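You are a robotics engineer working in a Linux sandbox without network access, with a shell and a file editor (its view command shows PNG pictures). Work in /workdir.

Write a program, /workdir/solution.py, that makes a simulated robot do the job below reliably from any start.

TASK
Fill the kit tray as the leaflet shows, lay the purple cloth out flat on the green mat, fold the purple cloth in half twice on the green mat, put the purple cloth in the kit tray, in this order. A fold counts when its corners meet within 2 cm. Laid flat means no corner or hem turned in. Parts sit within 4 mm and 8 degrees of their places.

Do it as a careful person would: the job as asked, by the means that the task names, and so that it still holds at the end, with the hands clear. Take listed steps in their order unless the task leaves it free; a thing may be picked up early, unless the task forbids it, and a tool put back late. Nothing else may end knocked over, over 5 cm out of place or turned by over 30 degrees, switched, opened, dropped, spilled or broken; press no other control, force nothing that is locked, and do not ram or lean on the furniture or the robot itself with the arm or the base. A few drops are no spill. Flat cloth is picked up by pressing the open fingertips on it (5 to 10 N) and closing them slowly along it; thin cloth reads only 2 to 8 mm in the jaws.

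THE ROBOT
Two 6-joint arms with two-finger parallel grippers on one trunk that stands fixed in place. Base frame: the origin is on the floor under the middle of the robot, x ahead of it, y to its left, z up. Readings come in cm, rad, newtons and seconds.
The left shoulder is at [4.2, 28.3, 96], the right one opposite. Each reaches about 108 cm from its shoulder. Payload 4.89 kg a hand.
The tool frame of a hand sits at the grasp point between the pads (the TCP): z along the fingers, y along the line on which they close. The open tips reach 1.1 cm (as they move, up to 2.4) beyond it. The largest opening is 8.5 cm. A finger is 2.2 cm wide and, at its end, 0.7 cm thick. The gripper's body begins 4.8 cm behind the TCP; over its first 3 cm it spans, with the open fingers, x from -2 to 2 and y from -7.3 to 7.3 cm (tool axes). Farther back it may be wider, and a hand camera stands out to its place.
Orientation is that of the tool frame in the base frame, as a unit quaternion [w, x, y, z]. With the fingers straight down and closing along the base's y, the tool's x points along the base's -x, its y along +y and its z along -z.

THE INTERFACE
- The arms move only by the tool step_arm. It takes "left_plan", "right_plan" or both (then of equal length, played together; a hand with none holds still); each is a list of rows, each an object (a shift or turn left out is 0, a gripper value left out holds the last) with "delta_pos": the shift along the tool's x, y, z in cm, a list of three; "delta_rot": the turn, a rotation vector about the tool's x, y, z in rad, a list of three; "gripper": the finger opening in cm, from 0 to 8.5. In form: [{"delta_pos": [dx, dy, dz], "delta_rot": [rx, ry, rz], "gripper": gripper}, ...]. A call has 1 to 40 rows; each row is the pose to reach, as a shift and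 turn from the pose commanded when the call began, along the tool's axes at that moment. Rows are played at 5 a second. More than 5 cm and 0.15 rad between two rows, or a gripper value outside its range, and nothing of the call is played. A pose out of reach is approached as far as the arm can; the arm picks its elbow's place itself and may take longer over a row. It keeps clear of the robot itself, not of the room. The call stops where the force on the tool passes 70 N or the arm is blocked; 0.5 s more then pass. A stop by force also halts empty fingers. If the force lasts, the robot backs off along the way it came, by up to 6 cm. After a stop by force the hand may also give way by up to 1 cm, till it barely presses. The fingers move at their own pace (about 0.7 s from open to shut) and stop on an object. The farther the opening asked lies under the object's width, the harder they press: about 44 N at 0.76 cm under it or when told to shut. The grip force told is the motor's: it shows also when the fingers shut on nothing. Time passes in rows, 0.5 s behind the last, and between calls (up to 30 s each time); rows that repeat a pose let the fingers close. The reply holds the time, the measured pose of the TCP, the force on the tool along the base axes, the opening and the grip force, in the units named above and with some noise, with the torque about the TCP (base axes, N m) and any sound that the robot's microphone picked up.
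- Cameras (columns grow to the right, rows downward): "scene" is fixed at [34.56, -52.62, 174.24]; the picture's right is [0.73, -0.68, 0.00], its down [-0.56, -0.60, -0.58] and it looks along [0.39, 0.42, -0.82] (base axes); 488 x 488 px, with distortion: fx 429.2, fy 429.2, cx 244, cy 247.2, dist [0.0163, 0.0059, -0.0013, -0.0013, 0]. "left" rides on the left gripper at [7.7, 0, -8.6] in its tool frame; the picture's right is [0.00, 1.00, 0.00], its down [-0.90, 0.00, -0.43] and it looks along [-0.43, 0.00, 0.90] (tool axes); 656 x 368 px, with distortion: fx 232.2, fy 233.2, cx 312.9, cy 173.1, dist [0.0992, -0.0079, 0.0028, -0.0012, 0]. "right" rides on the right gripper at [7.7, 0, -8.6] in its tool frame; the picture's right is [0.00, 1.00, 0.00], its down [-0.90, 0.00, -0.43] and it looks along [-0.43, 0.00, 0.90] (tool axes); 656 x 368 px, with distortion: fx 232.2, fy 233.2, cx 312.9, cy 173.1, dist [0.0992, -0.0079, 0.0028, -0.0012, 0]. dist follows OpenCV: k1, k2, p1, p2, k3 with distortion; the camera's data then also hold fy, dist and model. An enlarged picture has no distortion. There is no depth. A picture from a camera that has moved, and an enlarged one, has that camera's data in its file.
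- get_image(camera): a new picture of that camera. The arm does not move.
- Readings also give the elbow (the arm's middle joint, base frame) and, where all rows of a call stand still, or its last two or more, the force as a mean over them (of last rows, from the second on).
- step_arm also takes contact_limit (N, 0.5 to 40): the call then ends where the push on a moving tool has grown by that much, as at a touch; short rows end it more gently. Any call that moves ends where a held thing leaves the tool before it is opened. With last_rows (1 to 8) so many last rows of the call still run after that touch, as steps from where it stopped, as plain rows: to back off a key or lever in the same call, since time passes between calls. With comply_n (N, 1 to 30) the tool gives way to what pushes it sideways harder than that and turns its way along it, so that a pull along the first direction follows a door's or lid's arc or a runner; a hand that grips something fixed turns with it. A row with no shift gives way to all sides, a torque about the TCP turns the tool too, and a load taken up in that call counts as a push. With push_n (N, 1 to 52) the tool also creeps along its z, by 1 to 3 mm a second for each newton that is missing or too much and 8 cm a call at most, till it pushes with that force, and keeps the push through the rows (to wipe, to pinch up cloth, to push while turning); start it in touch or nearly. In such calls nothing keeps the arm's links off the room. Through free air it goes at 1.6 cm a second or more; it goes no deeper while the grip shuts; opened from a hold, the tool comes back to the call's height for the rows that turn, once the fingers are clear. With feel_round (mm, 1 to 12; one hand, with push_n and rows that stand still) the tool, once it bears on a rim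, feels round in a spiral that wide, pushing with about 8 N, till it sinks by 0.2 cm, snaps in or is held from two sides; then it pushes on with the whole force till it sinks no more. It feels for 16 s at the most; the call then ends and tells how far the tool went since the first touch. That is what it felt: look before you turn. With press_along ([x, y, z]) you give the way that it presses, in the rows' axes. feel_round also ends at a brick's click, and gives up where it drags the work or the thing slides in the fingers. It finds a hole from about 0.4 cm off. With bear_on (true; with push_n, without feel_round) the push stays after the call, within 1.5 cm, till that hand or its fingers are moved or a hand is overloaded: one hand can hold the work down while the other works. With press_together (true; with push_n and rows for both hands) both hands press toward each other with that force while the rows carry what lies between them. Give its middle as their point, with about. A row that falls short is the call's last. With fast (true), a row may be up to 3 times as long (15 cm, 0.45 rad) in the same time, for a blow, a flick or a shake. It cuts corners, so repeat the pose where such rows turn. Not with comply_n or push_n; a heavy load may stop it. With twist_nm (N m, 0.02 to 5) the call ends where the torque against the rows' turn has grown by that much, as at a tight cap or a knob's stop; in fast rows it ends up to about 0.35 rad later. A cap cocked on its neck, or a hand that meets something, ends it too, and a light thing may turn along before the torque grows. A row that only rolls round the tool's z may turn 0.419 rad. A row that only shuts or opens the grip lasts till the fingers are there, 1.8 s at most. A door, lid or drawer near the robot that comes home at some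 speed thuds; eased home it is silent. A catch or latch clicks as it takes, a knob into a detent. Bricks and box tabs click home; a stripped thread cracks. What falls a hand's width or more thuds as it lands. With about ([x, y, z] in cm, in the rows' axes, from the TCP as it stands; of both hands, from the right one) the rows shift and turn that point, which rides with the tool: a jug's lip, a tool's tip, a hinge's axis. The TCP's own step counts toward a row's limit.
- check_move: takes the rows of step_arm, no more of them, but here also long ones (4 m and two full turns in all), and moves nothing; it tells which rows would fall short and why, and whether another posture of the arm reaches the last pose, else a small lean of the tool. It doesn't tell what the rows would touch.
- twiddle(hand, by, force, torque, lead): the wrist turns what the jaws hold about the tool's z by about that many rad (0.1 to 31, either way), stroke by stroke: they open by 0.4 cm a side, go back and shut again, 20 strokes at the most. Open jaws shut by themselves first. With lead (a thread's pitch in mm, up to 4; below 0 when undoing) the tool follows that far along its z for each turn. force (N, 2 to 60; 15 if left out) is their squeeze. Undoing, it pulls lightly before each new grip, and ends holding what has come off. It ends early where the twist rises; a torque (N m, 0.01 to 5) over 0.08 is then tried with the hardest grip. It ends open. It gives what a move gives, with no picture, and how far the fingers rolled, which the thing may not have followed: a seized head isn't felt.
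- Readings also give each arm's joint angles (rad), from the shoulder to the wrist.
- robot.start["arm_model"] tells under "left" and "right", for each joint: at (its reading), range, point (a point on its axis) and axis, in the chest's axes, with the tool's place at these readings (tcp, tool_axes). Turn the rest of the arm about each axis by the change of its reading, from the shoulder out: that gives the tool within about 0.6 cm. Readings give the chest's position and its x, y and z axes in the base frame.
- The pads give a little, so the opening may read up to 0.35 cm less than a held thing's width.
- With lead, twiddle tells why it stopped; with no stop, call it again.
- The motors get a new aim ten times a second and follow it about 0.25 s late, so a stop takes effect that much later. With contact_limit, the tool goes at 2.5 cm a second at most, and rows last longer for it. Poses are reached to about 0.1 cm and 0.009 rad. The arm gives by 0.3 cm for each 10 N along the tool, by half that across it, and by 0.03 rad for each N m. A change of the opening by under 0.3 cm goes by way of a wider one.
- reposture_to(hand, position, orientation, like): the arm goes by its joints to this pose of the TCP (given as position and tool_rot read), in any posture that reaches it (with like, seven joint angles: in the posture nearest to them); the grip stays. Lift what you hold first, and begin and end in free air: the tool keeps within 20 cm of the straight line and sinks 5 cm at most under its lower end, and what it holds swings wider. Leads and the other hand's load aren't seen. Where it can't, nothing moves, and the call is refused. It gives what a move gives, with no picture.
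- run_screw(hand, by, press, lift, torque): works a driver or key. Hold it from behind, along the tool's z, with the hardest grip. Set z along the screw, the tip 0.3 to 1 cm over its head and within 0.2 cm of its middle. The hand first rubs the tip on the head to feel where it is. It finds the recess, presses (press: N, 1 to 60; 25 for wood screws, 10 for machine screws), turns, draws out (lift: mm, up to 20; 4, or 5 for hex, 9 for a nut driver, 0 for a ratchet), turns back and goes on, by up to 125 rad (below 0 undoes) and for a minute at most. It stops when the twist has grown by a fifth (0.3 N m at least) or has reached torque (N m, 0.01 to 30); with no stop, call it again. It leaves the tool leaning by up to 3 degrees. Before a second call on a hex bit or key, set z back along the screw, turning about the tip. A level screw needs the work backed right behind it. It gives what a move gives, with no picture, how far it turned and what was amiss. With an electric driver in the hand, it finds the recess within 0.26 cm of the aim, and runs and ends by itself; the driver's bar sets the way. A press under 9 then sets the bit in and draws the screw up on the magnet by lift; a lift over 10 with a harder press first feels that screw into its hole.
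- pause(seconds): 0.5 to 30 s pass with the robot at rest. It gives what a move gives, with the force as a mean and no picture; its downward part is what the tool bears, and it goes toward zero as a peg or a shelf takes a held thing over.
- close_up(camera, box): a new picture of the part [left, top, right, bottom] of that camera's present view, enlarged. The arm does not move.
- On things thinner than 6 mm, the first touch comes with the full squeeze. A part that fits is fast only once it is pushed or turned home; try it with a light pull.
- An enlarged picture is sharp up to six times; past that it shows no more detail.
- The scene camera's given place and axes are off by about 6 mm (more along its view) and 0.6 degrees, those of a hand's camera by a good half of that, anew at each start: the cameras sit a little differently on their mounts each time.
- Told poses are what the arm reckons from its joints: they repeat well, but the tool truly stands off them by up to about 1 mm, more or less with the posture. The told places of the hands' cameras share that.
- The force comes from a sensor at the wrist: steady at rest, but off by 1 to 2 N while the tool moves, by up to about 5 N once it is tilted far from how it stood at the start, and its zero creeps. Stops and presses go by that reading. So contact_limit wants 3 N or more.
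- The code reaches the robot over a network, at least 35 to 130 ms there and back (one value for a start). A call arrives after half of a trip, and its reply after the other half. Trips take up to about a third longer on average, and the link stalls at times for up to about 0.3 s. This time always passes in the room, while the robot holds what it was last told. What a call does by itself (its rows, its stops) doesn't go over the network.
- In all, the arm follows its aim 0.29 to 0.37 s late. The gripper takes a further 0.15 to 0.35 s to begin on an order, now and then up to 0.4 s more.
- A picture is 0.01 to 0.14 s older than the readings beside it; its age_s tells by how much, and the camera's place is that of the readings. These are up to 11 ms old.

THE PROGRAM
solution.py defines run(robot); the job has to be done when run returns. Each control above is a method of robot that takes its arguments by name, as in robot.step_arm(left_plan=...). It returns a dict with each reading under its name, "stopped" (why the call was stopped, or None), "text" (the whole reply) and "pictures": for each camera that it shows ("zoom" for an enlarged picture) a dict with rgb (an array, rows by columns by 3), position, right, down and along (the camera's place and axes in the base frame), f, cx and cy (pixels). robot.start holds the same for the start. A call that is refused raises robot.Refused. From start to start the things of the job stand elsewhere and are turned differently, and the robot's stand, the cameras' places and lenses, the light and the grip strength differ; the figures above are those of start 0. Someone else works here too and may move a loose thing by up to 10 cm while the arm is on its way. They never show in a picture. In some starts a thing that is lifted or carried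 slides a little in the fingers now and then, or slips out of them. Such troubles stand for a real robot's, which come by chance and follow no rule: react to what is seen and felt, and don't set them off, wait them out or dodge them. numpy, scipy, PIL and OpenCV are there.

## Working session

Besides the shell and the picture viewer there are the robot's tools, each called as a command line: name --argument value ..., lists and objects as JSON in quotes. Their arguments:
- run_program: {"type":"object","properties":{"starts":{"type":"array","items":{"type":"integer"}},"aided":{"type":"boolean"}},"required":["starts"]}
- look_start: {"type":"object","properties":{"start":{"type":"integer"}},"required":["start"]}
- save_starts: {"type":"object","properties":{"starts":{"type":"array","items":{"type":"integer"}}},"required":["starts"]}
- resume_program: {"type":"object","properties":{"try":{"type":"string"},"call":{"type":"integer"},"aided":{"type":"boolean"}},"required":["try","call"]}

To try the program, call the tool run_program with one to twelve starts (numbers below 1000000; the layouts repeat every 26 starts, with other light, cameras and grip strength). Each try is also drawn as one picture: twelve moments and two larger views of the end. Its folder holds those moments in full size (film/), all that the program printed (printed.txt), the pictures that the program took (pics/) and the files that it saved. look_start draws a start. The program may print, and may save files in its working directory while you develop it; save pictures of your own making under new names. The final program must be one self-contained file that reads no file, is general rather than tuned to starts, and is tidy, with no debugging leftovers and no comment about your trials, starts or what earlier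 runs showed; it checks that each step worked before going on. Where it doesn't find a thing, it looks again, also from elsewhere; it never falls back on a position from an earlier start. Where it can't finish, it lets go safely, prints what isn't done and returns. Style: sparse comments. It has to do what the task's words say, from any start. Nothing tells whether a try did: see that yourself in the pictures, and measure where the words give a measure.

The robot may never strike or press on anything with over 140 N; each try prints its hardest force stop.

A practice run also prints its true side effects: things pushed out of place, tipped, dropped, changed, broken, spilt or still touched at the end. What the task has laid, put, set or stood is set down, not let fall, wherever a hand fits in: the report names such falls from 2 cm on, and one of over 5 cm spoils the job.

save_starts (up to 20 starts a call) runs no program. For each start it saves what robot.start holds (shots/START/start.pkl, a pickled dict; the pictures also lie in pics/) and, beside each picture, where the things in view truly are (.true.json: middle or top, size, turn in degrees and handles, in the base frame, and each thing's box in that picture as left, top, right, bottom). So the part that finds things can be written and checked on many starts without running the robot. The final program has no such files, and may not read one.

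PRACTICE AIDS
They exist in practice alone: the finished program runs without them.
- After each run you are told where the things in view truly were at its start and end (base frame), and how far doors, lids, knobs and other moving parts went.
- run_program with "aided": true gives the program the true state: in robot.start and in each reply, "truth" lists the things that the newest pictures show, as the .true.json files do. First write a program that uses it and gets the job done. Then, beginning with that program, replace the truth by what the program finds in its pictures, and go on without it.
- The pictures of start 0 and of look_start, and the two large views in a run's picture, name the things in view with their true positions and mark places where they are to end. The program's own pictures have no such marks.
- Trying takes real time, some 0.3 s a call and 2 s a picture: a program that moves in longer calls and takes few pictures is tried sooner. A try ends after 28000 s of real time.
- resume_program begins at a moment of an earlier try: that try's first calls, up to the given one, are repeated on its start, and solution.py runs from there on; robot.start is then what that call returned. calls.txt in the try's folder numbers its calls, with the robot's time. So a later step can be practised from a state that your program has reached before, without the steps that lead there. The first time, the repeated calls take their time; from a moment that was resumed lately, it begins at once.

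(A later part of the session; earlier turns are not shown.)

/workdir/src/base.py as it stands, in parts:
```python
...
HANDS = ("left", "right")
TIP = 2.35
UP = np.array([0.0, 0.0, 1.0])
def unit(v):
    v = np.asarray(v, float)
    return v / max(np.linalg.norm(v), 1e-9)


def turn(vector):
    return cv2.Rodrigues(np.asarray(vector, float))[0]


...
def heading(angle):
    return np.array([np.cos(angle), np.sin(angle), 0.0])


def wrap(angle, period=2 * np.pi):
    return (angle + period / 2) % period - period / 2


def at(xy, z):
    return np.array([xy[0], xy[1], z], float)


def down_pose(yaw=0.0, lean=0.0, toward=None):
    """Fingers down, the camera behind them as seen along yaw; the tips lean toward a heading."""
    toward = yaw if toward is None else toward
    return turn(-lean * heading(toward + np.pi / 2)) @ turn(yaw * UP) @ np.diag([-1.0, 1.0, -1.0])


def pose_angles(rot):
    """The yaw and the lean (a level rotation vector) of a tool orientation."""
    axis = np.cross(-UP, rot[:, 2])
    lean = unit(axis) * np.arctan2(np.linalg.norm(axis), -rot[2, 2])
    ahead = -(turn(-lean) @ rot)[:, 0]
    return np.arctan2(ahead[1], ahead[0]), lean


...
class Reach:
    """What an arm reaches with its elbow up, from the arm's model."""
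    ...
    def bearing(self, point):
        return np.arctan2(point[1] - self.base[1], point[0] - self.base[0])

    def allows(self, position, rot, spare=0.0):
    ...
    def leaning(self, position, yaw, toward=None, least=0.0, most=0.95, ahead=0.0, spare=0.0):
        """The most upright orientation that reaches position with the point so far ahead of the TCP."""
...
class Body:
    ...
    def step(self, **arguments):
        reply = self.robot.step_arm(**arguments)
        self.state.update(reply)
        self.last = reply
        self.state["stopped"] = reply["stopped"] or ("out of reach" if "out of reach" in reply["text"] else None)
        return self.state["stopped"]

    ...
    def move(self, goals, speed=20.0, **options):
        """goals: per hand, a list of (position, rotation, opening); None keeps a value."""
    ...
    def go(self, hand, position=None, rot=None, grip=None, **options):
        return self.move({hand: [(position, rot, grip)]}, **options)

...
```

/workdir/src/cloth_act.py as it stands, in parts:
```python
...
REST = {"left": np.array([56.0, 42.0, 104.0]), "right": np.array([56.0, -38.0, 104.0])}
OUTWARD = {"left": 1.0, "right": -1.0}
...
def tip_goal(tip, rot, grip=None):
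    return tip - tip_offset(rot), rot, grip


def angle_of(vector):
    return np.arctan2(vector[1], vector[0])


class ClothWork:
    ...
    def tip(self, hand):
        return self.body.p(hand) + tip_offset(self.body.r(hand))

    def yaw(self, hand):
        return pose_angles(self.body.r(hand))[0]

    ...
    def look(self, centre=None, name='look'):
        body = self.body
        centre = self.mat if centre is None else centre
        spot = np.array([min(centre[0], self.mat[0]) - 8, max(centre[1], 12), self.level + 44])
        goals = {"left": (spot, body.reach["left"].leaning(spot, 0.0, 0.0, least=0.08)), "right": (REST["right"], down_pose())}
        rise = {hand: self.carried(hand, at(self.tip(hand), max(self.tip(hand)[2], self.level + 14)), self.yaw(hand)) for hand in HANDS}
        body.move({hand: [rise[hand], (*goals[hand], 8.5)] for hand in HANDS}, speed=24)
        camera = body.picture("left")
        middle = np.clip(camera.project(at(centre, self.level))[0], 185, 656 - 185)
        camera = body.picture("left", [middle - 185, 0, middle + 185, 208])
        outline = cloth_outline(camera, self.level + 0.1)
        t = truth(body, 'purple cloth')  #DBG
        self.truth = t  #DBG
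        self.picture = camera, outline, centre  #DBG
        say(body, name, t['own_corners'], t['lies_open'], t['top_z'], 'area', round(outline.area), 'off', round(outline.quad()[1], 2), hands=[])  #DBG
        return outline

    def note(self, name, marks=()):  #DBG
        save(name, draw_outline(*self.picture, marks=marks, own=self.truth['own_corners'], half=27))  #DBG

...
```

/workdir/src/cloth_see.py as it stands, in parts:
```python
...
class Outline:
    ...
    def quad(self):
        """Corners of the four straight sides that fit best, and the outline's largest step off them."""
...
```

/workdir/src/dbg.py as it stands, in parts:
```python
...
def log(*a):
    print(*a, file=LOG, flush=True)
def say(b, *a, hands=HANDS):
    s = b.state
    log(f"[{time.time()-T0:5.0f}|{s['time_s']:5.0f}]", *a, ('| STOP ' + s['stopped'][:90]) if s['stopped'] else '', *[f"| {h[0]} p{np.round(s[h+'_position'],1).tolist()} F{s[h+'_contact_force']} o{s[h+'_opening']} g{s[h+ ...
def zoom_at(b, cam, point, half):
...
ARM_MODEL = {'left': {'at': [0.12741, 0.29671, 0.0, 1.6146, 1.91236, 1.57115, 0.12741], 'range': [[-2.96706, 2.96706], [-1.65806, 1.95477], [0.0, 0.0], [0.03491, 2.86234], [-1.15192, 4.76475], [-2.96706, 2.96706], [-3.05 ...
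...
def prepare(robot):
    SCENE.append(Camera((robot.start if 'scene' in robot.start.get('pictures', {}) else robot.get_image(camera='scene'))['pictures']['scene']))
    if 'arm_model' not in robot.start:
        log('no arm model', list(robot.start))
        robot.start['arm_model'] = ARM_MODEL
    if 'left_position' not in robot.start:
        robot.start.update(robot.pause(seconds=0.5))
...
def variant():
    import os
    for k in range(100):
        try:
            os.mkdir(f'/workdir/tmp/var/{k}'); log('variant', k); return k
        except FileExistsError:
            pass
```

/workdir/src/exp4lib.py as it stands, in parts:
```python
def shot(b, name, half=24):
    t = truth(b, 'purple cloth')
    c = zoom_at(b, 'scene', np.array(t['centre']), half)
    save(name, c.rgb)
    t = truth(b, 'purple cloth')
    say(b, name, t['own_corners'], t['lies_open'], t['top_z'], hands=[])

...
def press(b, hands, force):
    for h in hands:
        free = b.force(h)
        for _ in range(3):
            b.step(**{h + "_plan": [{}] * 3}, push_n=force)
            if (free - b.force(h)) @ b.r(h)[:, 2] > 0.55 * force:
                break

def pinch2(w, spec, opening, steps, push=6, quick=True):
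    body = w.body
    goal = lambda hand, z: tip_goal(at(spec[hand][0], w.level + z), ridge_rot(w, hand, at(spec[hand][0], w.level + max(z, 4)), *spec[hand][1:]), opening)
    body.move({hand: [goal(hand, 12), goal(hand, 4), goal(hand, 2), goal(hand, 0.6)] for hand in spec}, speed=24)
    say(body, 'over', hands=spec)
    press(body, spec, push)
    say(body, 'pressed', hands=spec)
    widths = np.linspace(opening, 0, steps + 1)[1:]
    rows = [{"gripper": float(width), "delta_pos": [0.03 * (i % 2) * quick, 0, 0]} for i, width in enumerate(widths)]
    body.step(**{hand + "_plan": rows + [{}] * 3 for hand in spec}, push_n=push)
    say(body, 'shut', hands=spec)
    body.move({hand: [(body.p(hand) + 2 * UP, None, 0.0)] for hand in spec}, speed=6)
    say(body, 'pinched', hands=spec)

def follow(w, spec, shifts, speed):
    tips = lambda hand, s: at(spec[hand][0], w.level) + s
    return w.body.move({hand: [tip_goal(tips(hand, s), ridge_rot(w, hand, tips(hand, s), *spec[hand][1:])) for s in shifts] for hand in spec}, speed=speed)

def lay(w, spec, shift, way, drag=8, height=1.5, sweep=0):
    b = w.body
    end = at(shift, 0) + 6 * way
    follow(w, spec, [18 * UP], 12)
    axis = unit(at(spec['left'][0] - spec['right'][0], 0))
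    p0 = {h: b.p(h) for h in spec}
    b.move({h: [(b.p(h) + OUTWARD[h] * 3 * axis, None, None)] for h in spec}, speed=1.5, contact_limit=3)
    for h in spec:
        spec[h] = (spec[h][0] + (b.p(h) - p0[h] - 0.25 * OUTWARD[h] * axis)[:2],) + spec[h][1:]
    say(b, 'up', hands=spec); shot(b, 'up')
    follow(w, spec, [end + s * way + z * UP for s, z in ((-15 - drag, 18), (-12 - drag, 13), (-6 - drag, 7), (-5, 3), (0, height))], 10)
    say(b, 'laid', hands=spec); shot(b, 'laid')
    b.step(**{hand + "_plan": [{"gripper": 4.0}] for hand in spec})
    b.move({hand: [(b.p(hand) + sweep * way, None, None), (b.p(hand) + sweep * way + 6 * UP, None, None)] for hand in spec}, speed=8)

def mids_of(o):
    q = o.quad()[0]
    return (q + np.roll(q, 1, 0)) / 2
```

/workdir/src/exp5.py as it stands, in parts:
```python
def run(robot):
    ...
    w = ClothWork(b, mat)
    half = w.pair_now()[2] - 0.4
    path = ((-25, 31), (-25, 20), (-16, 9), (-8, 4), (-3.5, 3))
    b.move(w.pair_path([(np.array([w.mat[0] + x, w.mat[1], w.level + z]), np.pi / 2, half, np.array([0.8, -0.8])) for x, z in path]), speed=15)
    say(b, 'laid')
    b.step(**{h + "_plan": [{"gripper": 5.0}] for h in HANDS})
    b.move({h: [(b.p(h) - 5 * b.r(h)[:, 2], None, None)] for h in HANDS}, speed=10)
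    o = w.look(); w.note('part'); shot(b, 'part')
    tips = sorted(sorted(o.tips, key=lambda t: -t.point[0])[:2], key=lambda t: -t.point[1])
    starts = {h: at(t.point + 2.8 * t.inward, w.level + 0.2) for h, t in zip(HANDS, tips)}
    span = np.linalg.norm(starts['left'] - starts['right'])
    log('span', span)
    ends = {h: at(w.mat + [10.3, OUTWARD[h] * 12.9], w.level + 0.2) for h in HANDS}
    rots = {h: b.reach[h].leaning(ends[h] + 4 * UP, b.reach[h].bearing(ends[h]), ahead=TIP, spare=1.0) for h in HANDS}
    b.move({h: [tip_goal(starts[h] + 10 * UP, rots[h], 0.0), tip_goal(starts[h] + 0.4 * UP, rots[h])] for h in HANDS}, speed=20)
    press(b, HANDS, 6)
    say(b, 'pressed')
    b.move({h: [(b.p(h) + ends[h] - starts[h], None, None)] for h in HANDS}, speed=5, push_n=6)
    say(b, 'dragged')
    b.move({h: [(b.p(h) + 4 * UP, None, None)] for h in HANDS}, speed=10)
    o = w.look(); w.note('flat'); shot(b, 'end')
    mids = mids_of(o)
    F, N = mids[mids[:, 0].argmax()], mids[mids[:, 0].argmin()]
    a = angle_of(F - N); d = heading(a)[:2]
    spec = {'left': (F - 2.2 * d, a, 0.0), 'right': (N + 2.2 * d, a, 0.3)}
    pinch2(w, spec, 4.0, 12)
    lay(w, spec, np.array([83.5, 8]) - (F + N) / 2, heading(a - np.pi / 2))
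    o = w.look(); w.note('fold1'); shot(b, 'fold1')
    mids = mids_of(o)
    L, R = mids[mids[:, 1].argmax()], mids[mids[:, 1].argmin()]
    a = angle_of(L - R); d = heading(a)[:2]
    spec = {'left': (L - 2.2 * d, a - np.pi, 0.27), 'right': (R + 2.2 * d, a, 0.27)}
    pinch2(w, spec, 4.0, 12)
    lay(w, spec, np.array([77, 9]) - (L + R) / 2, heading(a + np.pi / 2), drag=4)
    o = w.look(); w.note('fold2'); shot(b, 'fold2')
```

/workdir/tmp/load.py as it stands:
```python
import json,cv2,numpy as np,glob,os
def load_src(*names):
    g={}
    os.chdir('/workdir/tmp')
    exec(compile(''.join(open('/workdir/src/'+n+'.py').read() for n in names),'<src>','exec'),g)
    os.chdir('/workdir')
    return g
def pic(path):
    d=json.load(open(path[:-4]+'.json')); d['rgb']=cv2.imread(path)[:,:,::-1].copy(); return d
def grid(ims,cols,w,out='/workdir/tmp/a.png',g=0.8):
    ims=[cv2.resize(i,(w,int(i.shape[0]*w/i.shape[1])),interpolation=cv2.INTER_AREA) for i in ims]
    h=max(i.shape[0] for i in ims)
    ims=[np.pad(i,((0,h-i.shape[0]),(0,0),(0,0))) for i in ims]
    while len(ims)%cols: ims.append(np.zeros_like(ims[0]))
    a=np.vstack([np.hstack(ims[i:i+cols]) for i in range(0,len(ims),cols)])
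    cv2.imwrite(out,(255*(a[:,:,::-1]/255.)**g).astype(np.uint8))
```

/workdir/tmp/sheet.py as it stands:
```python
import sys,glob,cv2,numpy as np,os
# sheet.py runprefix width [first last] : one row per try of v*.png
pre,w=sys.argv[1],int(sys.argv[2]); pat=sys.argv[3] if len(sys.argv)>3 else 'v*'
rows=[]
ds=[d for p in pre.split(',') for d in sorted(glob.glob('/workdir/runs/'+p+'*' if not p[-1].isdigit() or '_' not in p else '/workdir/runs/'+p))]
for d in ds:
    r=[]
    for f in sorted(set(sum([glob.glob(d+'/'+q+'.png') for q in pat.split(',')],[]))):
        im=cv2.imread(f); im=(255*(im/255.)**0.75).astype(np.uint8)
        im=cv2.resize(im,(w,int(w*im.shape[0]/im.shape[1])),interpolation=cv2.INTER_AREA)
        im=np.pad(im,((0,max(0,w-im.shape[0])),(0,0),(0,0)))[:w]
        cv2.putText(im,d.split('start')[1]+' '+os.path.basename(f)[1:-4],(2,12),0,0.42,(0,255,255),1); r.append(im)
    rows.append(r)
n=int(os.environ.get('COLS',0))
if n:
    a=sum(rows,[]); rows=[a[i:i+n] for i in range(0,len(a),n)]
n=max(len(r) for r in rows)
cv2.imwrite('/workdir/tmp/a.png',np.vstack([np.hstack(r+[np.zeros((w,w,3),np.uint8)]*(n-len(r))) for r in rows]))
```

View /workdir/tmp/a.png

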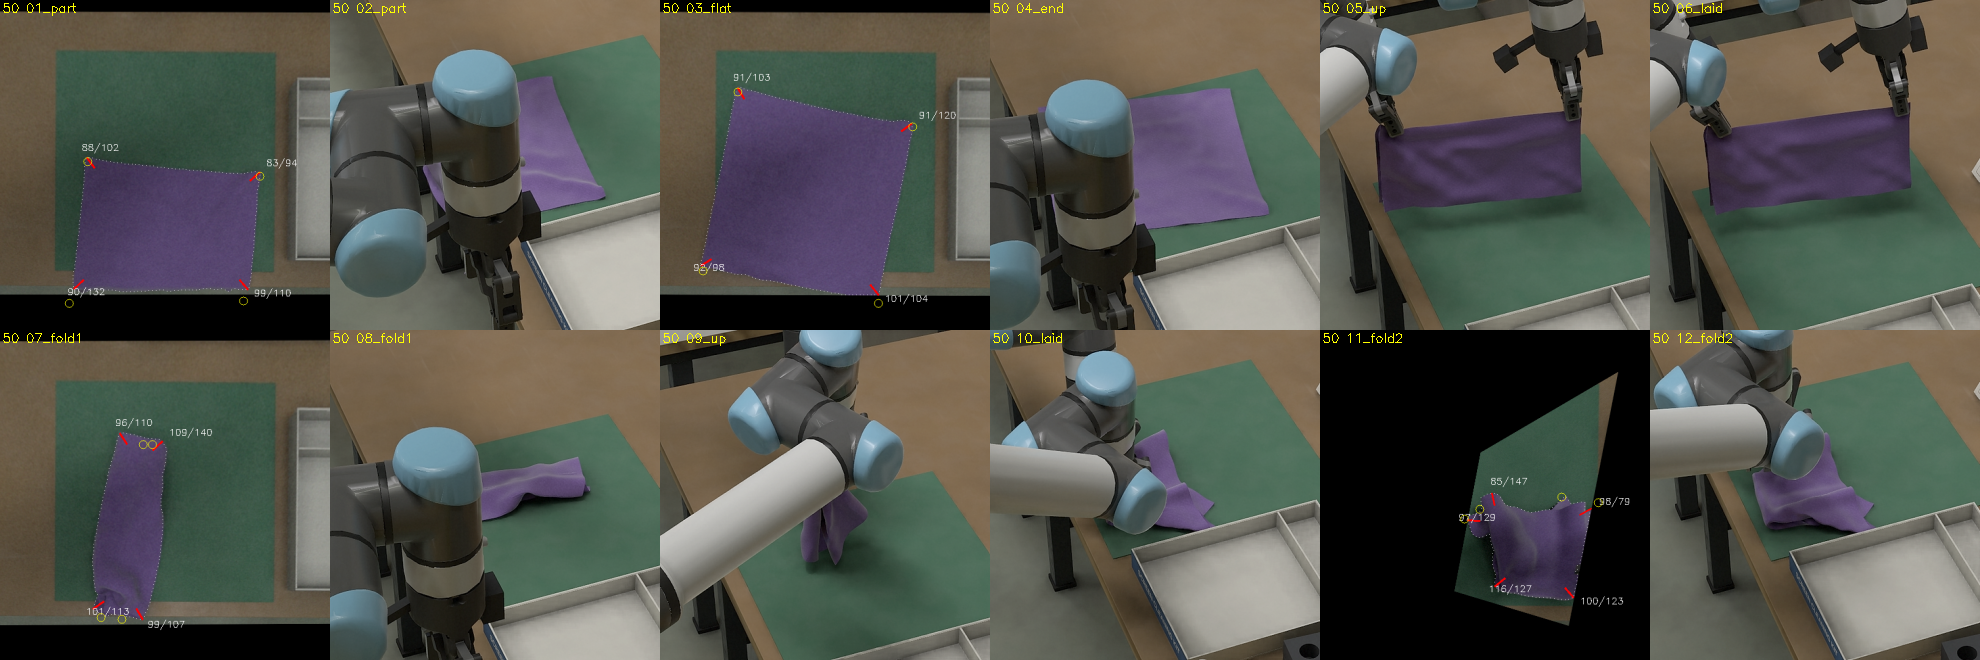

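```bash
cd /workdir; cat > tmp/t1.py <<'EOF'
import sys; sys.path.insert(0,'/workdir/tmp')
from load import *
g=load_src('base','dbg'); globals().update(g)
def fk(m,q):
    R=np.eye(3); t=np.zeros(3); pts=[]
    for a,p,ax,qq in zip(m['at'],m['point'],m['axis'],q):
        p=np.array(p); pts.append(R@p+t)
        Rj=turn(np.array(ax)*(qq-a)); t=R@(p-Rj@p)+t; R=R@Rj
    return R@np.array(m['tcp'])+t+[0,0,96], R@np.array(m['tool_axes']).T, np.array(pts)+[0,0,96]
for h in HANDS:
    m=ARM_MODEL[h]; R=Reach(m,np.array([0,0,96.]))
    print(h,R.base,R.offset,R.length,R.link,R.hand)
    rng=np.random.default_rng(0)
    for k in range(6):
        q=[rng.uniform(0,.8),rng.uniform(1.1,1.4),0,0.035,rng.uniform(.8,1.5),1.57+rng.uniform(-.5,.5),0]
        p,r,_=fk(m,q)
        sp=[s for s in np.arange(-6,6,.05) if R.allows(p,r,s)]
        print(p.round(1),np.round(pose_angles(r)[1],2),max(sp) if sp else None)
m=ARM_MODEL['right']; R=Reach(m,np.array([0,0,96.]))
for y in (22,23.5,25,27):
  for l in (.3,.45,.6):
    p=np.array([70.5,y,94.6]); r=down_pose(-.2,l); sp=[s for s in np.arange(-6,6,.05) if R.allows(p,r,s)]; print(y,l,max(sp) if sp else None)
EOF
python3 tmp/t1.py; grep -n "" runs/022_start50/calls.txt | sed -n 58,66p; ls runs/022_start50
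```

```text
left [ 6. 42. 96.] -13.397003999999999 81.6976076583834 10.000845048072843 24.200009247837883
[ 61.4 -17.2 102.2] [-0.26  0.55  0.  ] -0.7000000000000188
[ 69.5 -16.3  85.6] [ 0.29  0.   -0.  ] -0.7000000000000188
[ 76.7 -18.3  88.4] [-0.43  0.25  0.  ] -0.7000000000000188
[ 60.3 -29.7 110.1] [-0.35  0.08  0.  ] -0.7000000000000188
[ 58.7 -21.4  93.5] [ 0.12  0.27 -0.  ] -0.7000000000000188
[ 92.7  30.2 106.2] [ 0.14 -0.1   0.  ] -0.7000000000000188
right [  6. -42.  96.] 13.397418999999996 81.69212423673551 9.99211795404003 24.20600429915717
[ 61.4  17.2 102.1] [ 0.26  0.55 -0.  ] -0.7000000000000188
[69.5 16.3 85.6] [-0.29  0.    0.  ] -0.7000000000000188
[76.7 18.3 88.4] [ 0.43  0.25 -0.  ] -0.7000000000000188
[ 60.3  29.7 110.1] [ 0.35  0.08 -0.  ] -0.7000000000000188
[58.7 21.4 93.5] [-0.12  0.27  0.  ] -0.7000000000000188
[ 92.7 -30.2 106.2] [-0.14 -0.1   0.  ] -0.7000000000000188
22 0.3 2.199999999999971
22 0.45 4.099999999999964
22 0.6 5.799999999999958
23.5 0.3 1.0999999999999748
23.5 0.45 2.9499999999999673
23.5 0.6 4.649999999999963
25 0.3 -0.05000000000002114
25 0.45 1.7999999999999723
25 0.6 3.4499999999999673
27 0.3 -1.5500000000000158
27 0.45 0.2499999999999778
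27 0.6 1.8499999999999721
58:58 114.8 s step_arm
59:59 114.8 s close_up
60:60 117.3 s step_arm
61:61 119.0 s step_arm
62:62 123.1 s step_arm
63:63 123.1 s get_image
64:64 123.2 s close_up
65:65 123.3 s close_up
66:66 128.4 s step_arm
calls.txt
film
film.png
log.txt
pics
printed.txt
solution.py
v01_part.png
v02_part.png
v03_flat.png
v04_end.png
v05_up.png
v06_laid.png
v07_fold1.png
v08_fold1.png
v09_up.png
v10_laid.png
v11_fold2.png
v12_fold2.png
```

```bash
cd /workdir/src; python3 - <<'EOF'
s=open('base.py').read()
s=s.replace('''        self.state["stopped"] = reply["stopped"] or ("out of reach" if "out of reach" in reply["text"] else None)
''','''        self.state["stopped"] = reply["stopped"] or next((line for line in reply["text"].splitlines() if "out of reach" in line), None)
''')
open('base.py','w').write(s)
s=open('dbg.py').read()
s=s.replace("('| STOP ' + s['stopped'][:90])","('| STOP ' + s['stopped'].replace('out of reach, approached as far as the arm can', 'short').replace('the force on the tool changed by as much as was asked', 'touch').replace('stopped in ', '').split('; the commanded')[0][:130])")
open('dbg.py','w').write(s)
s=open('cloth_act.py').read()
s=s.replace('''        body.move({hand: [rise[hand], (*goals[hand], 8.5)] for hand in HANDS}, speed=24)
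''','''        body.move({"left": [rise["left"]], "right": [rise["right"], (*goals["right"], None)]}, speed=24)
        body.go("left", *goals["left"], 8.5, speed=24)
''')
open('cloth_act.py','w').write(s)
s=open('exp5.py').read()
s=s[:s.index("    tips = sorted")]+'''    tips = sorted(sorted(o.tips, key=lambda t: -t.point[0])[:2], key=lambda t: -t.point[1])
    starts = {h: at(t.point + 4.2 * t.inward, w.level + 0.2) for h, t in zip(HANDS, tips)}
    span = np.linalg.norm(starts['left'] - starts['right'])
    log('span', span)
    ends = {h: at(w.mat + [10.0, OUTWARD[h] * (span / 2 + 0.2)], w.level + 0.2) for h in HANDS}
    rots = {h: b.reach[h].leaning(ends[h] + 4 * UP, b.reach[h].bearing(ends[h]), ahead=TIP, spare=1.0) for h in HANDS}
    b.move({h: [tip_goal(starts[h] + 10 * UP, rots[h], 2.5), tip_goal(starts[h] + 0.4 * UP, rots[h])] for h in HANDS}, speed=20)
    press(b, HANDS, 8)
    say(b, 'pressed')
    b.move({h: [(b.p(h) + ends[h] - starts[h], None, None)] for h in HANDS}, speed=5, push_n=8)
    say(b, 'dragged')
    b.move({h: [(b.p(h) + 4 * UP, None, None)] for h in HANDS}, speed=10)
    o = w.look(); w.note('flat'); shot(b, 'end')
    mids = mids_of(o)
    L, R = mids[mids[:, 1].argmax()], mids[mids[:, 1].argmin()]
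    a = angle_of(L - R); d = heading(a)[:2]
    spec = {'left': (L - 2.2 * d, a - np.pi, 0.0), 'right': (R + 2.2 * d, a, 0.0)}
    pinch2(w, spec, 4.0, 12)
    lay(w, spec, np.array([77, 15]) - (L + R) / 2, heading(a + np.pi / 2))
    o = w.look(); w.note('fold1'); shot(b, 'fold1')
    mids = mids_of(o)
    F, N = mids[mids[:, 0].argmax()], mids[mids[:, 0].argmin()]
    a = angle_of(F - N); d = heading(a)[:2]
    spec = {'left': (F - 2.0 * d, a, 0.0), 'right': (N + 2.0 * d, a, 0.7)}
    pinch2(w, spec, 4.0, 12)
    lay(w, spec, np.array([77, 8]) - (F + N) / 2, heading(a - np.pi / 2), drag=5)
    o = w.look(); w.note('fold2'); shot(b, 'fold2')
'''
open('exp5.py','w').write(s)
s=open('exp4lib.py').read()
s=s.replace('''    say(b, 'laid', hands=spec); shot(b, 'laid')
''','''    say(b, 'laid', hands=spec); shot(b, 'laid')
    if b.state['stopped']: raise SystemExit
''').replace('''    say(body, 'over', hands=spec)
''','''    say(body, 'over', hands=spec)
    if body.state['stopped']: shot(body, 'stuck'); raise SystemExit
''').replace("say(b, name, t['own_corners'], t['lies_open'], t['top_z'], hands=[])","log('   ', name, t['own_corners'], t['lies_open'], t['top_z'])")
open('exp4lib.py','w').write(s)
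EOF
cat base.py dbg.py cloth_see.py cloth_act.py exp4lib.py exp5.py > ../solution.py; rm -rf ../tmp/var; mkdir ../tmp/var
```

```text
(no output)
```

resume_program --try "009_start50" --call 31 --aided true

```text
start 50: the program ran to its end; ended at 166 s after 55 calls; force stops 0; side effects: none; picture: runs/023_start50/film.png
truly, at the start (base frame, cm): kit tray middle [84.5, -14.5, 75.7], turned -90.0 degrees; foam block middle [93.0, -30.8, 76.1], turned 175.0 degrees; blue spray bottle middle [88.7, -38.4, 78.8], turned -26.0 degrees; green refill bottle middle [70.4, -30.8, 78.1], turned -7.0 degrees; yellow swab tube middle [84.6, -49.3, 77.6], turned 95.0 degrees; red lens brush middle [100.6, -43.6, 77.9], turned 56.0 degrees; purple cloth middle [83.5, 47.5, 76.2], its own corners [[74.9, 52.7, 75.6], [81.7, 45.4, 74.3], [79.2, 42.7, 76.0], [86.0, 58.3, 74.1]], 24% lying open; green mat top [86.5, 16.5, 74.2], turned -90.0 degrees; kit tray top [81.5, -14.5, 74.3], turned -90.0 degrees
truly, at the end (base frame, cm): kit tray middle [84.5, -14.5, 75.7], turned -90.0 degrees; foam block middle [93.0, -30.8, 76.1], turned 175.0 degrees; blue spray bottle middle [88.7, -38.4, 78.8], turned -26.0 degrees; green refill bottle middle [70.4, -30.8, 78.1], turned -7.0 degrees; yellow swab tube middle [84.6, -49.3, 77.6], turned 95.0 degrees; red lens brush middle [100.6, -43.6, 77.9], turned 56.0 degrees; purple cloth middle [76.5, 8.0, 74.9], its own corners [[84.1, 14.2, 74.4], [83.1, 12.4, 75.6], [84.4, 12.6, 74.4], [84.2, 14.5, 75.7]], 26% lying open; green mat top [86.5, 16.5, 74.2], turned -90.0 degrees; kit tray top [81.5, -14.5, 74.3], turned -90.0 degrees
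```

```bash
cd /workdir; cat runs/023_start50/log.txt | cut -c1-290 | tail -n +5; COLS=6 python3 tmp/sheet.py 023 330
```

```text
span 22.748263036793777
[   71|   89] pressed  | l p[84.5, 26.8, 76.8] F[-2.7, 0.1, 10.8] o2.52 g0.9 | r p[82.3, 4.2, 77.0] F[-3.5, -1.1, 7.3] o2.52 g0.6
[   85|   93] dragged  | l p[96.6, 27.9, 76.8] F[-3.3, -0.1, 7.7] o2.52 g1.0 | r p[96.5, 5.0, 76.9] F[-3.9, -0.5, 7.5] o2.52 g0.6
[   98|  101] look [[69.6, 33.7, 74.8], [66.9, 4.7, 74.9], [96.3, 1.7, 74.3], [99.2, 30.4, 74.4]] 0.98 75.3 area 864 off 0.6 
    end [[69.6, 33.7, 74.8], [66.9, 4.7, 74.9], [96.3, 1.7, 74.3], [99.2, 30.4, 74.4]] 0.98 75.3
[  104|  105] over  | l p[84.8, 29.8, 77.2] F[-0.6, -0.1, 0.3] o4.05 g0.0 | r p[82.1, 5.3, 77.2] F[-0.4, 0.0, -0.2] o4.0 g0.0
[  112|  108] pressed  | l p[84.8, 29.8, 76.6] F[-0.9, 0.1, 4.3] o4.08 g0.3 | r p[82.1, 5.3, 76.7] F[-0.6, -0.7, 6.0] o4.0 g0.5
[  133|  114] shut | STOP row 11 (right hand): the held thing left the tool | l p[84.8, 29.8, 76.9] F[-0.2, -0.2, 0.4] o0.25 g18.6 | r p[82.1, 5.3, 76.9] F[-0.6, 0.1, 1.0] o0.35 g1.0
[  138|  115] pinched  | l p[84.8, 29.8, 78.8] F[0.2, -0.2, -0.6] o0.25 g22.8 | r p[82.1, 5.3, 78.8] F[-0.2, -0.2, -1.4] o0.25 g23.2
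[  155|  118] up | STOP row 6 (left hand): touch | l p[84.9, 30.7, 94.6] F[-0.2, -1.3, -0.3] o0.25 g23.1 | r p[82.0, 4.9, 94.6] F[-0.4, 1.5, -0.5] o0.25 g22.7
    up [[83.6, 32.2, 78.8], [80.9, 4.1, 78.9], [82.3, 3.4, 78.8], [85.6, 32.2, 78.6]] 0.07 93.6
no reach left [95.29965005 25.96018975 92.2       ]
[  187|  125] laid  | l p[72.5, 28.5, 78.1] F[0.4, -2.4, 0.2] o0.25 g22.7 | r p[69.6, 2.9, 78.1] F[0.1, 2.0, -0.7] o0.25 g23.2
    laid [[85.2, 29.0, 74.3], [81.7, 0.0, 74.3], [82.4, -0.3, 74.5], [85.6, 28.8, 74.5]] 0.47 77.0
[  204|  136] look [[85.0, 28.9, 74.3], [81.7, 0.0, 74.3], [82.4, -0.3, 74.5], [85.4, 28.7, 74.5]] 0.51 75.7 area 438 off 0.28 
    fold1 [[85.0, 28.9, 74.3], [81.7, 0.0, 74.3], [82.4, -0.3, 74.5], [85.4, 28.7, 74.5]] 0.51 75.7
[  210|  140] over  | l p[82.7, 14.3, 77.2] F[-0.4, -0.2, 0.2] o4.05 g0.2 | r p[71.1, 15.7, 77.3] F[-2.3, 1.3, -0.2] o4.05 g0.0
[  229|  145] pressed  | l p[82.7, 14.3, 76.8] F[-1.5, 0.2, 5.5] o4.05 g0.3 | r p[71.7, 15.7, 76.8] F[-3.2, 1.7, 3.9] o4.08 g0.5
[  250|  149] shut  | l p[82.7, 14.3, 76.9] F[-1.5, 0.5, 5.3] o0.35 g14.9 | r p[71.8, 15.7, 76.9] F[-1.9, 0.9, 6.9] o0.45 g16.6
[  260|  150] pinched  | l p[82.7, 14.3, 78.5] F[-0.2, -0.1, -0.9] o0.35 g14.2 | r p[71.8, 15.7, 78.6] F[-1.8, 1.0, -0.2] o0.4 g15.3
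[  286|  155] up | STOP row 3 (left hand): touch | l p[82.8, 14.4, 94.6] F[-1.3, 0.3, -0.1] o0.35 g14.4 | r p[71.0, 15.7, 94.6] F[-0.6, 0.8, -0.4] o0.4 g14.9
    up [[83.3, 14.3, 78.5], [83.1, 14.3, 78.8], [83.9, 12.7, 79.2], [84.0, 15.9, 79.6]] 0.08 93.6
[  328|  159] laid  | l p[81.7, 1.5, 78.0] F[0.2, 0.3, 0.1] o0.35 g13.8 | r p[70.3, 2.7, 78.1] F[-2.0, 1.3, -0.2] o0.4 g14.5
    laid [[84.0, 14.0, 74.7], [83.0, 12.0, 75.6], [84.4, 12.5, 74.5], [84.1, 14.2, 76.2]] 0.24 77.2
[  346|  166] look [[84.1, 14.2, 74.4], [83.1, 12.4, 75.6], [84.4, 12.6, 74.4], [84.2, 14.5, 75.7]] 0.26 76.9 area 222 off 2.29 
    fold2 [[84.1, 14.2, 74.4], [83.1, 12.4, 75.6], [84.4, 12.6, 74.4], [84.2, 14.5, 75.7]] 0.26 76.9
```

View /workdir/tmp/a.png

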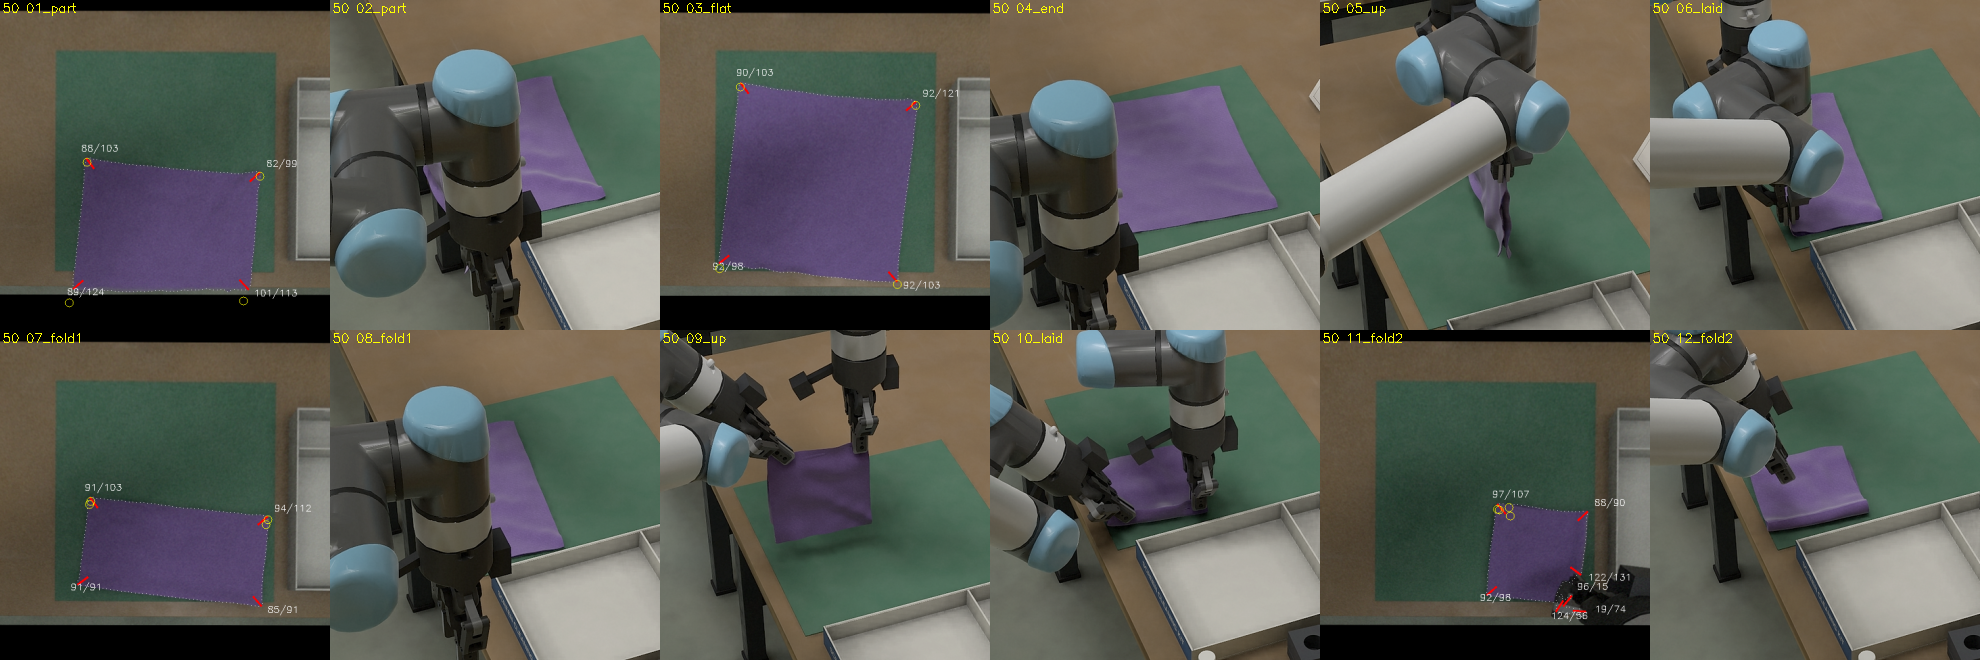

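```bash
cd /workdir; tail -14 runs/023_start50/calls.txt | tr '\n' ';'
cd src; cat > exp6.py <<'EOF'

def run(robot):
    prepare(robot)
    v = variant()
    b = Body(robot)
    mat = np.array([86.5, 16.5, 74.2])
    w = ClothWork(b, mat)
    spec = {h: (w.tip(h)[:2], w.yaw(h), l) for h, l in zip(HANDS, (0.0, 0.7))}
    d = unit(spec['left'][0] - spec['right'][0])
    spec['left'] = (spec['left'][0] - 0.2 * d,) + spec['left'][1:]
    way = heading(angle_of(d) - np.pi / 2)
    end = at(np.array([77, 2.5]) - (spec['left'][0] + spec['right'][0]) / 2, 0)
    follow(w, spec, [end + s * way + z * UP for s, z in ((-24, 18), (-23, 14.8), (-14, 11.8), (-9, 8), (-4, 3), (0, 1.2))], 10)
    say(b, 'laid'); shot(b, 'laid', 16)
    b.step(**{hand + "_plan": [{"gripper": 4.0}] for hand in spec})
    b.move({h: [(b.p(h) - 6 * b.r(h)[:, 2], None, None), (b.p(h) - 6 * b.r(h)[:, 2] + [-12 * (h == 'right'), -12 * (h == 'right'), 3], None, None)] for h in HANDS})
    say(b, 'off')
    o = w.look(); w.note('fold2'); shot(b, 'fold2', 16)
    q = o.quad()[0]; mids = mids_of(o)
    S = mids[mids[:, 1].argmin()]; inward = unit(q.mean(0) - S)
    inset = [1.2, 2.0, 1.2, 3.0][v]
    spec = {'right': (S + inset * inward, wrap(angle_of(inward) - np.pi / 2), 0.0)}
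    b.go('left', REST['left'], down_pose())
    pinch2(w, spec, [4.0, 5.0, 5.0, 6.0][v], 12)
    follow(w, spec, [20 * UP], 12)
    say(b, 'up', hands=spec); shot(b, 'up', 16)
    spec = {'right': (np.array([81.5, -14.5 - 7.3]), 0.0, 0.0)}
    way = heading(-np.pi / 2)
    follow(w, spec, [s * way + z * UP for s, z in ((-22, 20), (-16, 15.5), (-10, 11), (-4, 4.5), (0, 1.2))], 10)
    say(b, 'laid', hands=spec); shot(b, 'laid', 16)
    b.step(right_plan=[{"gripper": 3.0}])
    b.go('right', b.p('right') + 10 * UP)
    b.go('right', REST['right'])
    shot(b, 'end', 16)
EOF
cat base.py dbg.py cloth_see.py cloth_act.py exp4lib.py exp6.py > ../solution.py; rm -rf ../tmp/var; mkdir ../tmp/var
```

```text
73 149.2 s step_arm;74 150.4 s step_arm;75 153.5 s step_arm;76 154.6 s step_arm;77 154.7 s close_up;78 159.2 s step_arm;79 159.2 s close_up;80 160.7 s step_arm;81 162.4 s step_arm;82 163.8 s step_arm;83 166.1 s step_arm;84 166.1 s get_image;85 166.2 s close_up;86 166.3 s close_up;
```

resume_program --try "023_start50" --call 76 --aided true

```text
start 50: the program ran to its end; ended at 194 s after 23 calls; force stops 0; side effects: none; picture: runs/024_start50/film.png
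truly, at the start (base frame, cm): kit tray middle [84.5, -14.5, 75.7], turned -90.0 degrees; foam block middle [93.0, -30.8, 76.1], turned 175.0 degrees; blue spray bottle middle [88.7, -38.4, 78.8], turned -26.0 degrees; green refill bottle middle [70.4, -30.8, 78.1], turned -7.0 degrees; yellow swab tube middle [84.6, -49.3, 77.6], turned 95.0 degrees; red lens brush middle [100.6, -43.6, 77.9], turned 56.0 degrees; purple cloth middle [83.5, 47.5, 76.2], its own corners [[74.9, 52.7, 75.6], [81.7, 45.4, 74.3], [79.2, 42.7, 76.0], [86.0, 58.3, 74.1]], 24% lying open; green mat top [86.5, 16.5, 74.2], turned -90.0 degrees; kit tray top [81.5, -14.5, 74.3], turned -90.0 degrees
truly, at the end (base frame, cm): kit tray middle [84.5, -14.5, 75.7], turned -90.0 degrees; foam block middle [93.0, -30.8, 76.1], turned 175.0 degrees; blue spray bottle middle [88.7, -38.4, 78.8], turned -26.0 degrees; green refill bottle middle [70.4, -30.8, 78.1], turned -7.0 degrees; yellow swab tube middle [84.6, -49.3, 77.6], turned 95.0 degrees; red lens brush middle [100.6, -43.6, 77.9], turned 56.0 degrees; purple cloth middle [81.1, -15.5, 74.8], its own corners [[88.0, -8.3, 75.0], [87.7, -8.5, 74.8], [88.5, -9.8, 74.6], [87.9, -8.3, 75.2]], 26% lying open; green mat top [86.5, 16.5, 74.2], turned -90.0 degrees; kit tray top [81.5, -14.5, 74.3], turned -90.0 degrees
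```

resume_program --try "023_start50" --call 76 --aided true

```text
start 50: the program ran to its end; ended at 196 s after 23 calls; force stops 0; side effects: none; picture: runs/025_start50/film.png
truly, at the start (base frame, cm): kit tray middle [84.5, -14.5, 75.7], turned -90.0 degrees; foam block middle [93.0, -30.8, 76.1], turned 175.0 degrees; blue spray bottle middle [88.7, -38.4, 78.8], turned -26.0 degrees; green refill bottle middle [70.4, -30.8, 78.1], turned -7.0 degrees; yellow swab tube middle [84.6, -49.3, 77.6], turned 95.0 degrees; red lens brush middle [100.6, -43.6, 77.9], turned 56.0 degrees; purple cloth middle [83.5, 47.5, 76.2], its own corners [[74.9, 52.7, 75.6], [81.7, 45.4, 74.3], [79.2, 42.7, 76.0], [86.0, 58.3, 74.1]], 24% lying open; green mat top [86.5, 16.5, 74.2], turned -90.0 degrees; kit tray top [81.5, -14.5, 74.3], turned -90.0 degrees
truly, at the end (base frame, cm): kit tray middle [84.5, -14.5, 75.7], turned -90.0 degrees; foam block middle [93.0, -30.8, 76.1], turned 175.0 degrees; blue spray bottle middle [88.7, -38.4, 78.8], turned -26.0 degrees; green refill bottle middle [70.4, -30.8, 78.1], turned -7.0 degrees; yellow swab tube middle [84.6, -49.3, 77.6], turned 95.0 degrees; red lens brush middle [100.6, -43.6, 77.9], turned 56.0 degrees; purple cloth middle [81.0, -16.3, 75.0], its own corners [[87.0, -8.1, 75.0], [87.5, -8.6, 75.0], [88.2, -9.1, 74.8], [86.9, -10.5, 75.1]], 26% lying open; green mat top [86.5, 16.5, 74.2], turned -90.0 degrees; kit tray top [81.5, -14.5, 74.3], turned -90.0 degrees
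```

```bash
cd /workdir; cat runs/02[45]_start50/log.txt | cut -c1-200 ; python3 tmp/sheet.py 024,025 330
```

```text
variant 0
[  343|  160] laid  | l p[82.5, 1.9, 77.8] F[-1.2, 1.2, 2.3] o0.35 g15.2 | r p[70.8, 3.2, 77.8] F[-0.4, 1.5, 1.4] o0.4 g15.1
    laid [[84.6, 15.2, 74.7], [84.4, 14.5, 74.5], [85.1, 13.5, 74.4], [84.6, 15.0, 74.9]] 0.25 77.0
[  355|  164] off  | l p[82.5, 1.9, 86.7] F[-0.1, -0.3, -0.4] o3.95 g0.0 | r p[54.8, -8.4, 85.4] F[-1.5, 0.9, -0.6] o4.0 g0.1
[  363|  170] look [[84.6, 15.2, 74.7], [84.4, 14.5, 74.5], [85.1, 13.5, 74.4], [84.6, 15.0, 74.9]] 0.26 76.0 area 229 off 0.41 
    fold2 [[84.6, 15.2, 74.7], [84.4, 14.5, 74.5], [85.1, 13.5, 74.4], [84.6, 15.0, 74.9]] 0.26 76.0
[  371|  176] over  | r p[77.0, 1.9, 77.1] F[-0.3, -0.2, -0.6] o4.0 g0.0
[  376|  177] pressed  | r p[77.1, 2.0, 76.8] F[-1.4, 0.1, 7.2] o4.08 g1.3
[  389|  180] shut | STOP row 8 (right hand): the held thing left the tool | r p[77.1, 1.9, 77.0] F[-0.8, 0.6, 1.8] o1.45 g2.1
[  398|  182] pinched  | r p[77.0, 1.9, 79.0] F[-0.5, -0.1, -0.6] o0.4 g22.7
[  414|  184] up  | r p[77.0, 2.0, 96.5] F[-1.0, 0.4, -1.1] o0.4 g22.8
    up [[83.0, 1.9, 80.2], [83.1, 1.4, 80.9], [83.9, -0.4, 81.0], [82.7, 3.1, 80.6]] 0.07 95.3
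[  448|  188] laid  | r p[81.6, -21.7, 77.7] F[-0.5, 0.5, 0.1] o0.45 g22.6
    laid [[88.0, -8.2, 75.0], [87.7, -8.5, 74.8], [88.5, -9.8, 74.6], [87.9, -8.2, 75.2]] 0.25 76.6
    end [[88.0, -8.3, 75.0], [87.7, -8.5, 74.8], [88.5, -9.8, 74.6], [87.9, -8.3, 75.2]] 0.26 76.3
variant 1
[   54|  160] laid  | l p[82.5, 1.8, 77.8] F[-1.0, 0.7, 2.6] o0.35 g15.1 | r p[70.8, 3.2, 77.9] F[-0.6, 1.3, 0.8] o0.4 g15.0
    laid [[84.6, 15.2, 74.7], [84.4, 14.5, 74.5], [85.2, 13.4, 74.4], [84.6, 15.0, 74.9]] 0.25 77.0
[   67|  164] off  | l p[82.5, 1.9, 86.7] F[0.0, -0.3, -0.6] o3.95 g0.0 | r p[54.9, -8.4, 85.3] F[-1.8, 1.5, 0.1] o4.0 g0.1
[   74|  169] look [[84.6, 15.2, 74.7], [84.4, 14.5, 74.5], [85.2, 13.4, 74.4], [84.6, 15.0, 74.9]] 0.26 76.0 area 229 off 0.48 
    fold2 [[84.6, 15.2, 74.7], [84.4, 14.5, 74.5], [85.2, 13.4, 74.4], [84.6, 15.0, 74.9]] 0.26 76.0
[   82|  176] over  | r p[77.0, 2.8, 77.1] F[-0.5, -0.3, -0.2] o5.0 g0.0
[   88|  177] pressed  | r p[77.0, 2.8, 76.6] F[-1.5, 0.3, 6.8] o5.08 g1.8
[  124|  183] shut  | r p[77.1, 2.7, 77.0] F[-0.4, -2.3, 6.2] o0.53 g22.6
[  130|  184] pinched  | r p[76.9, 2.7, 78.7] F[-0.9, -0.2, -0.8] o0.47 g22.7
[  143|  187] up  | r p[77.1, 2.9, 96.5] F[-0.2, -0.1, -1.5] o0.47 g22.7
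    up [[82.7, 3.7, 80.5], [82.9, 3.1, 81.0], [83.6, 1.8, 80.9], [82.7, 4.1, 83.1]] 0.07 96.2
[  167|  191] laid  | r p[81.7, -21.8, 77.8] F[0.1, 0.1, -0.1] o0.47 g23.1
    laid [[87.0, -8.1, 75.0], [87.5, -8.7, 75.0], [88.2, -9.1, 74.8], [86.8, -10.6, 75.1]] 0.24 78.2
    end [[87.0, -8.1, 75.0], [87.5, -8.6, 75.0], [88.2, -9.1, 74.8], [86.9, -10.5, 75.1]] 0.26 77.5
```

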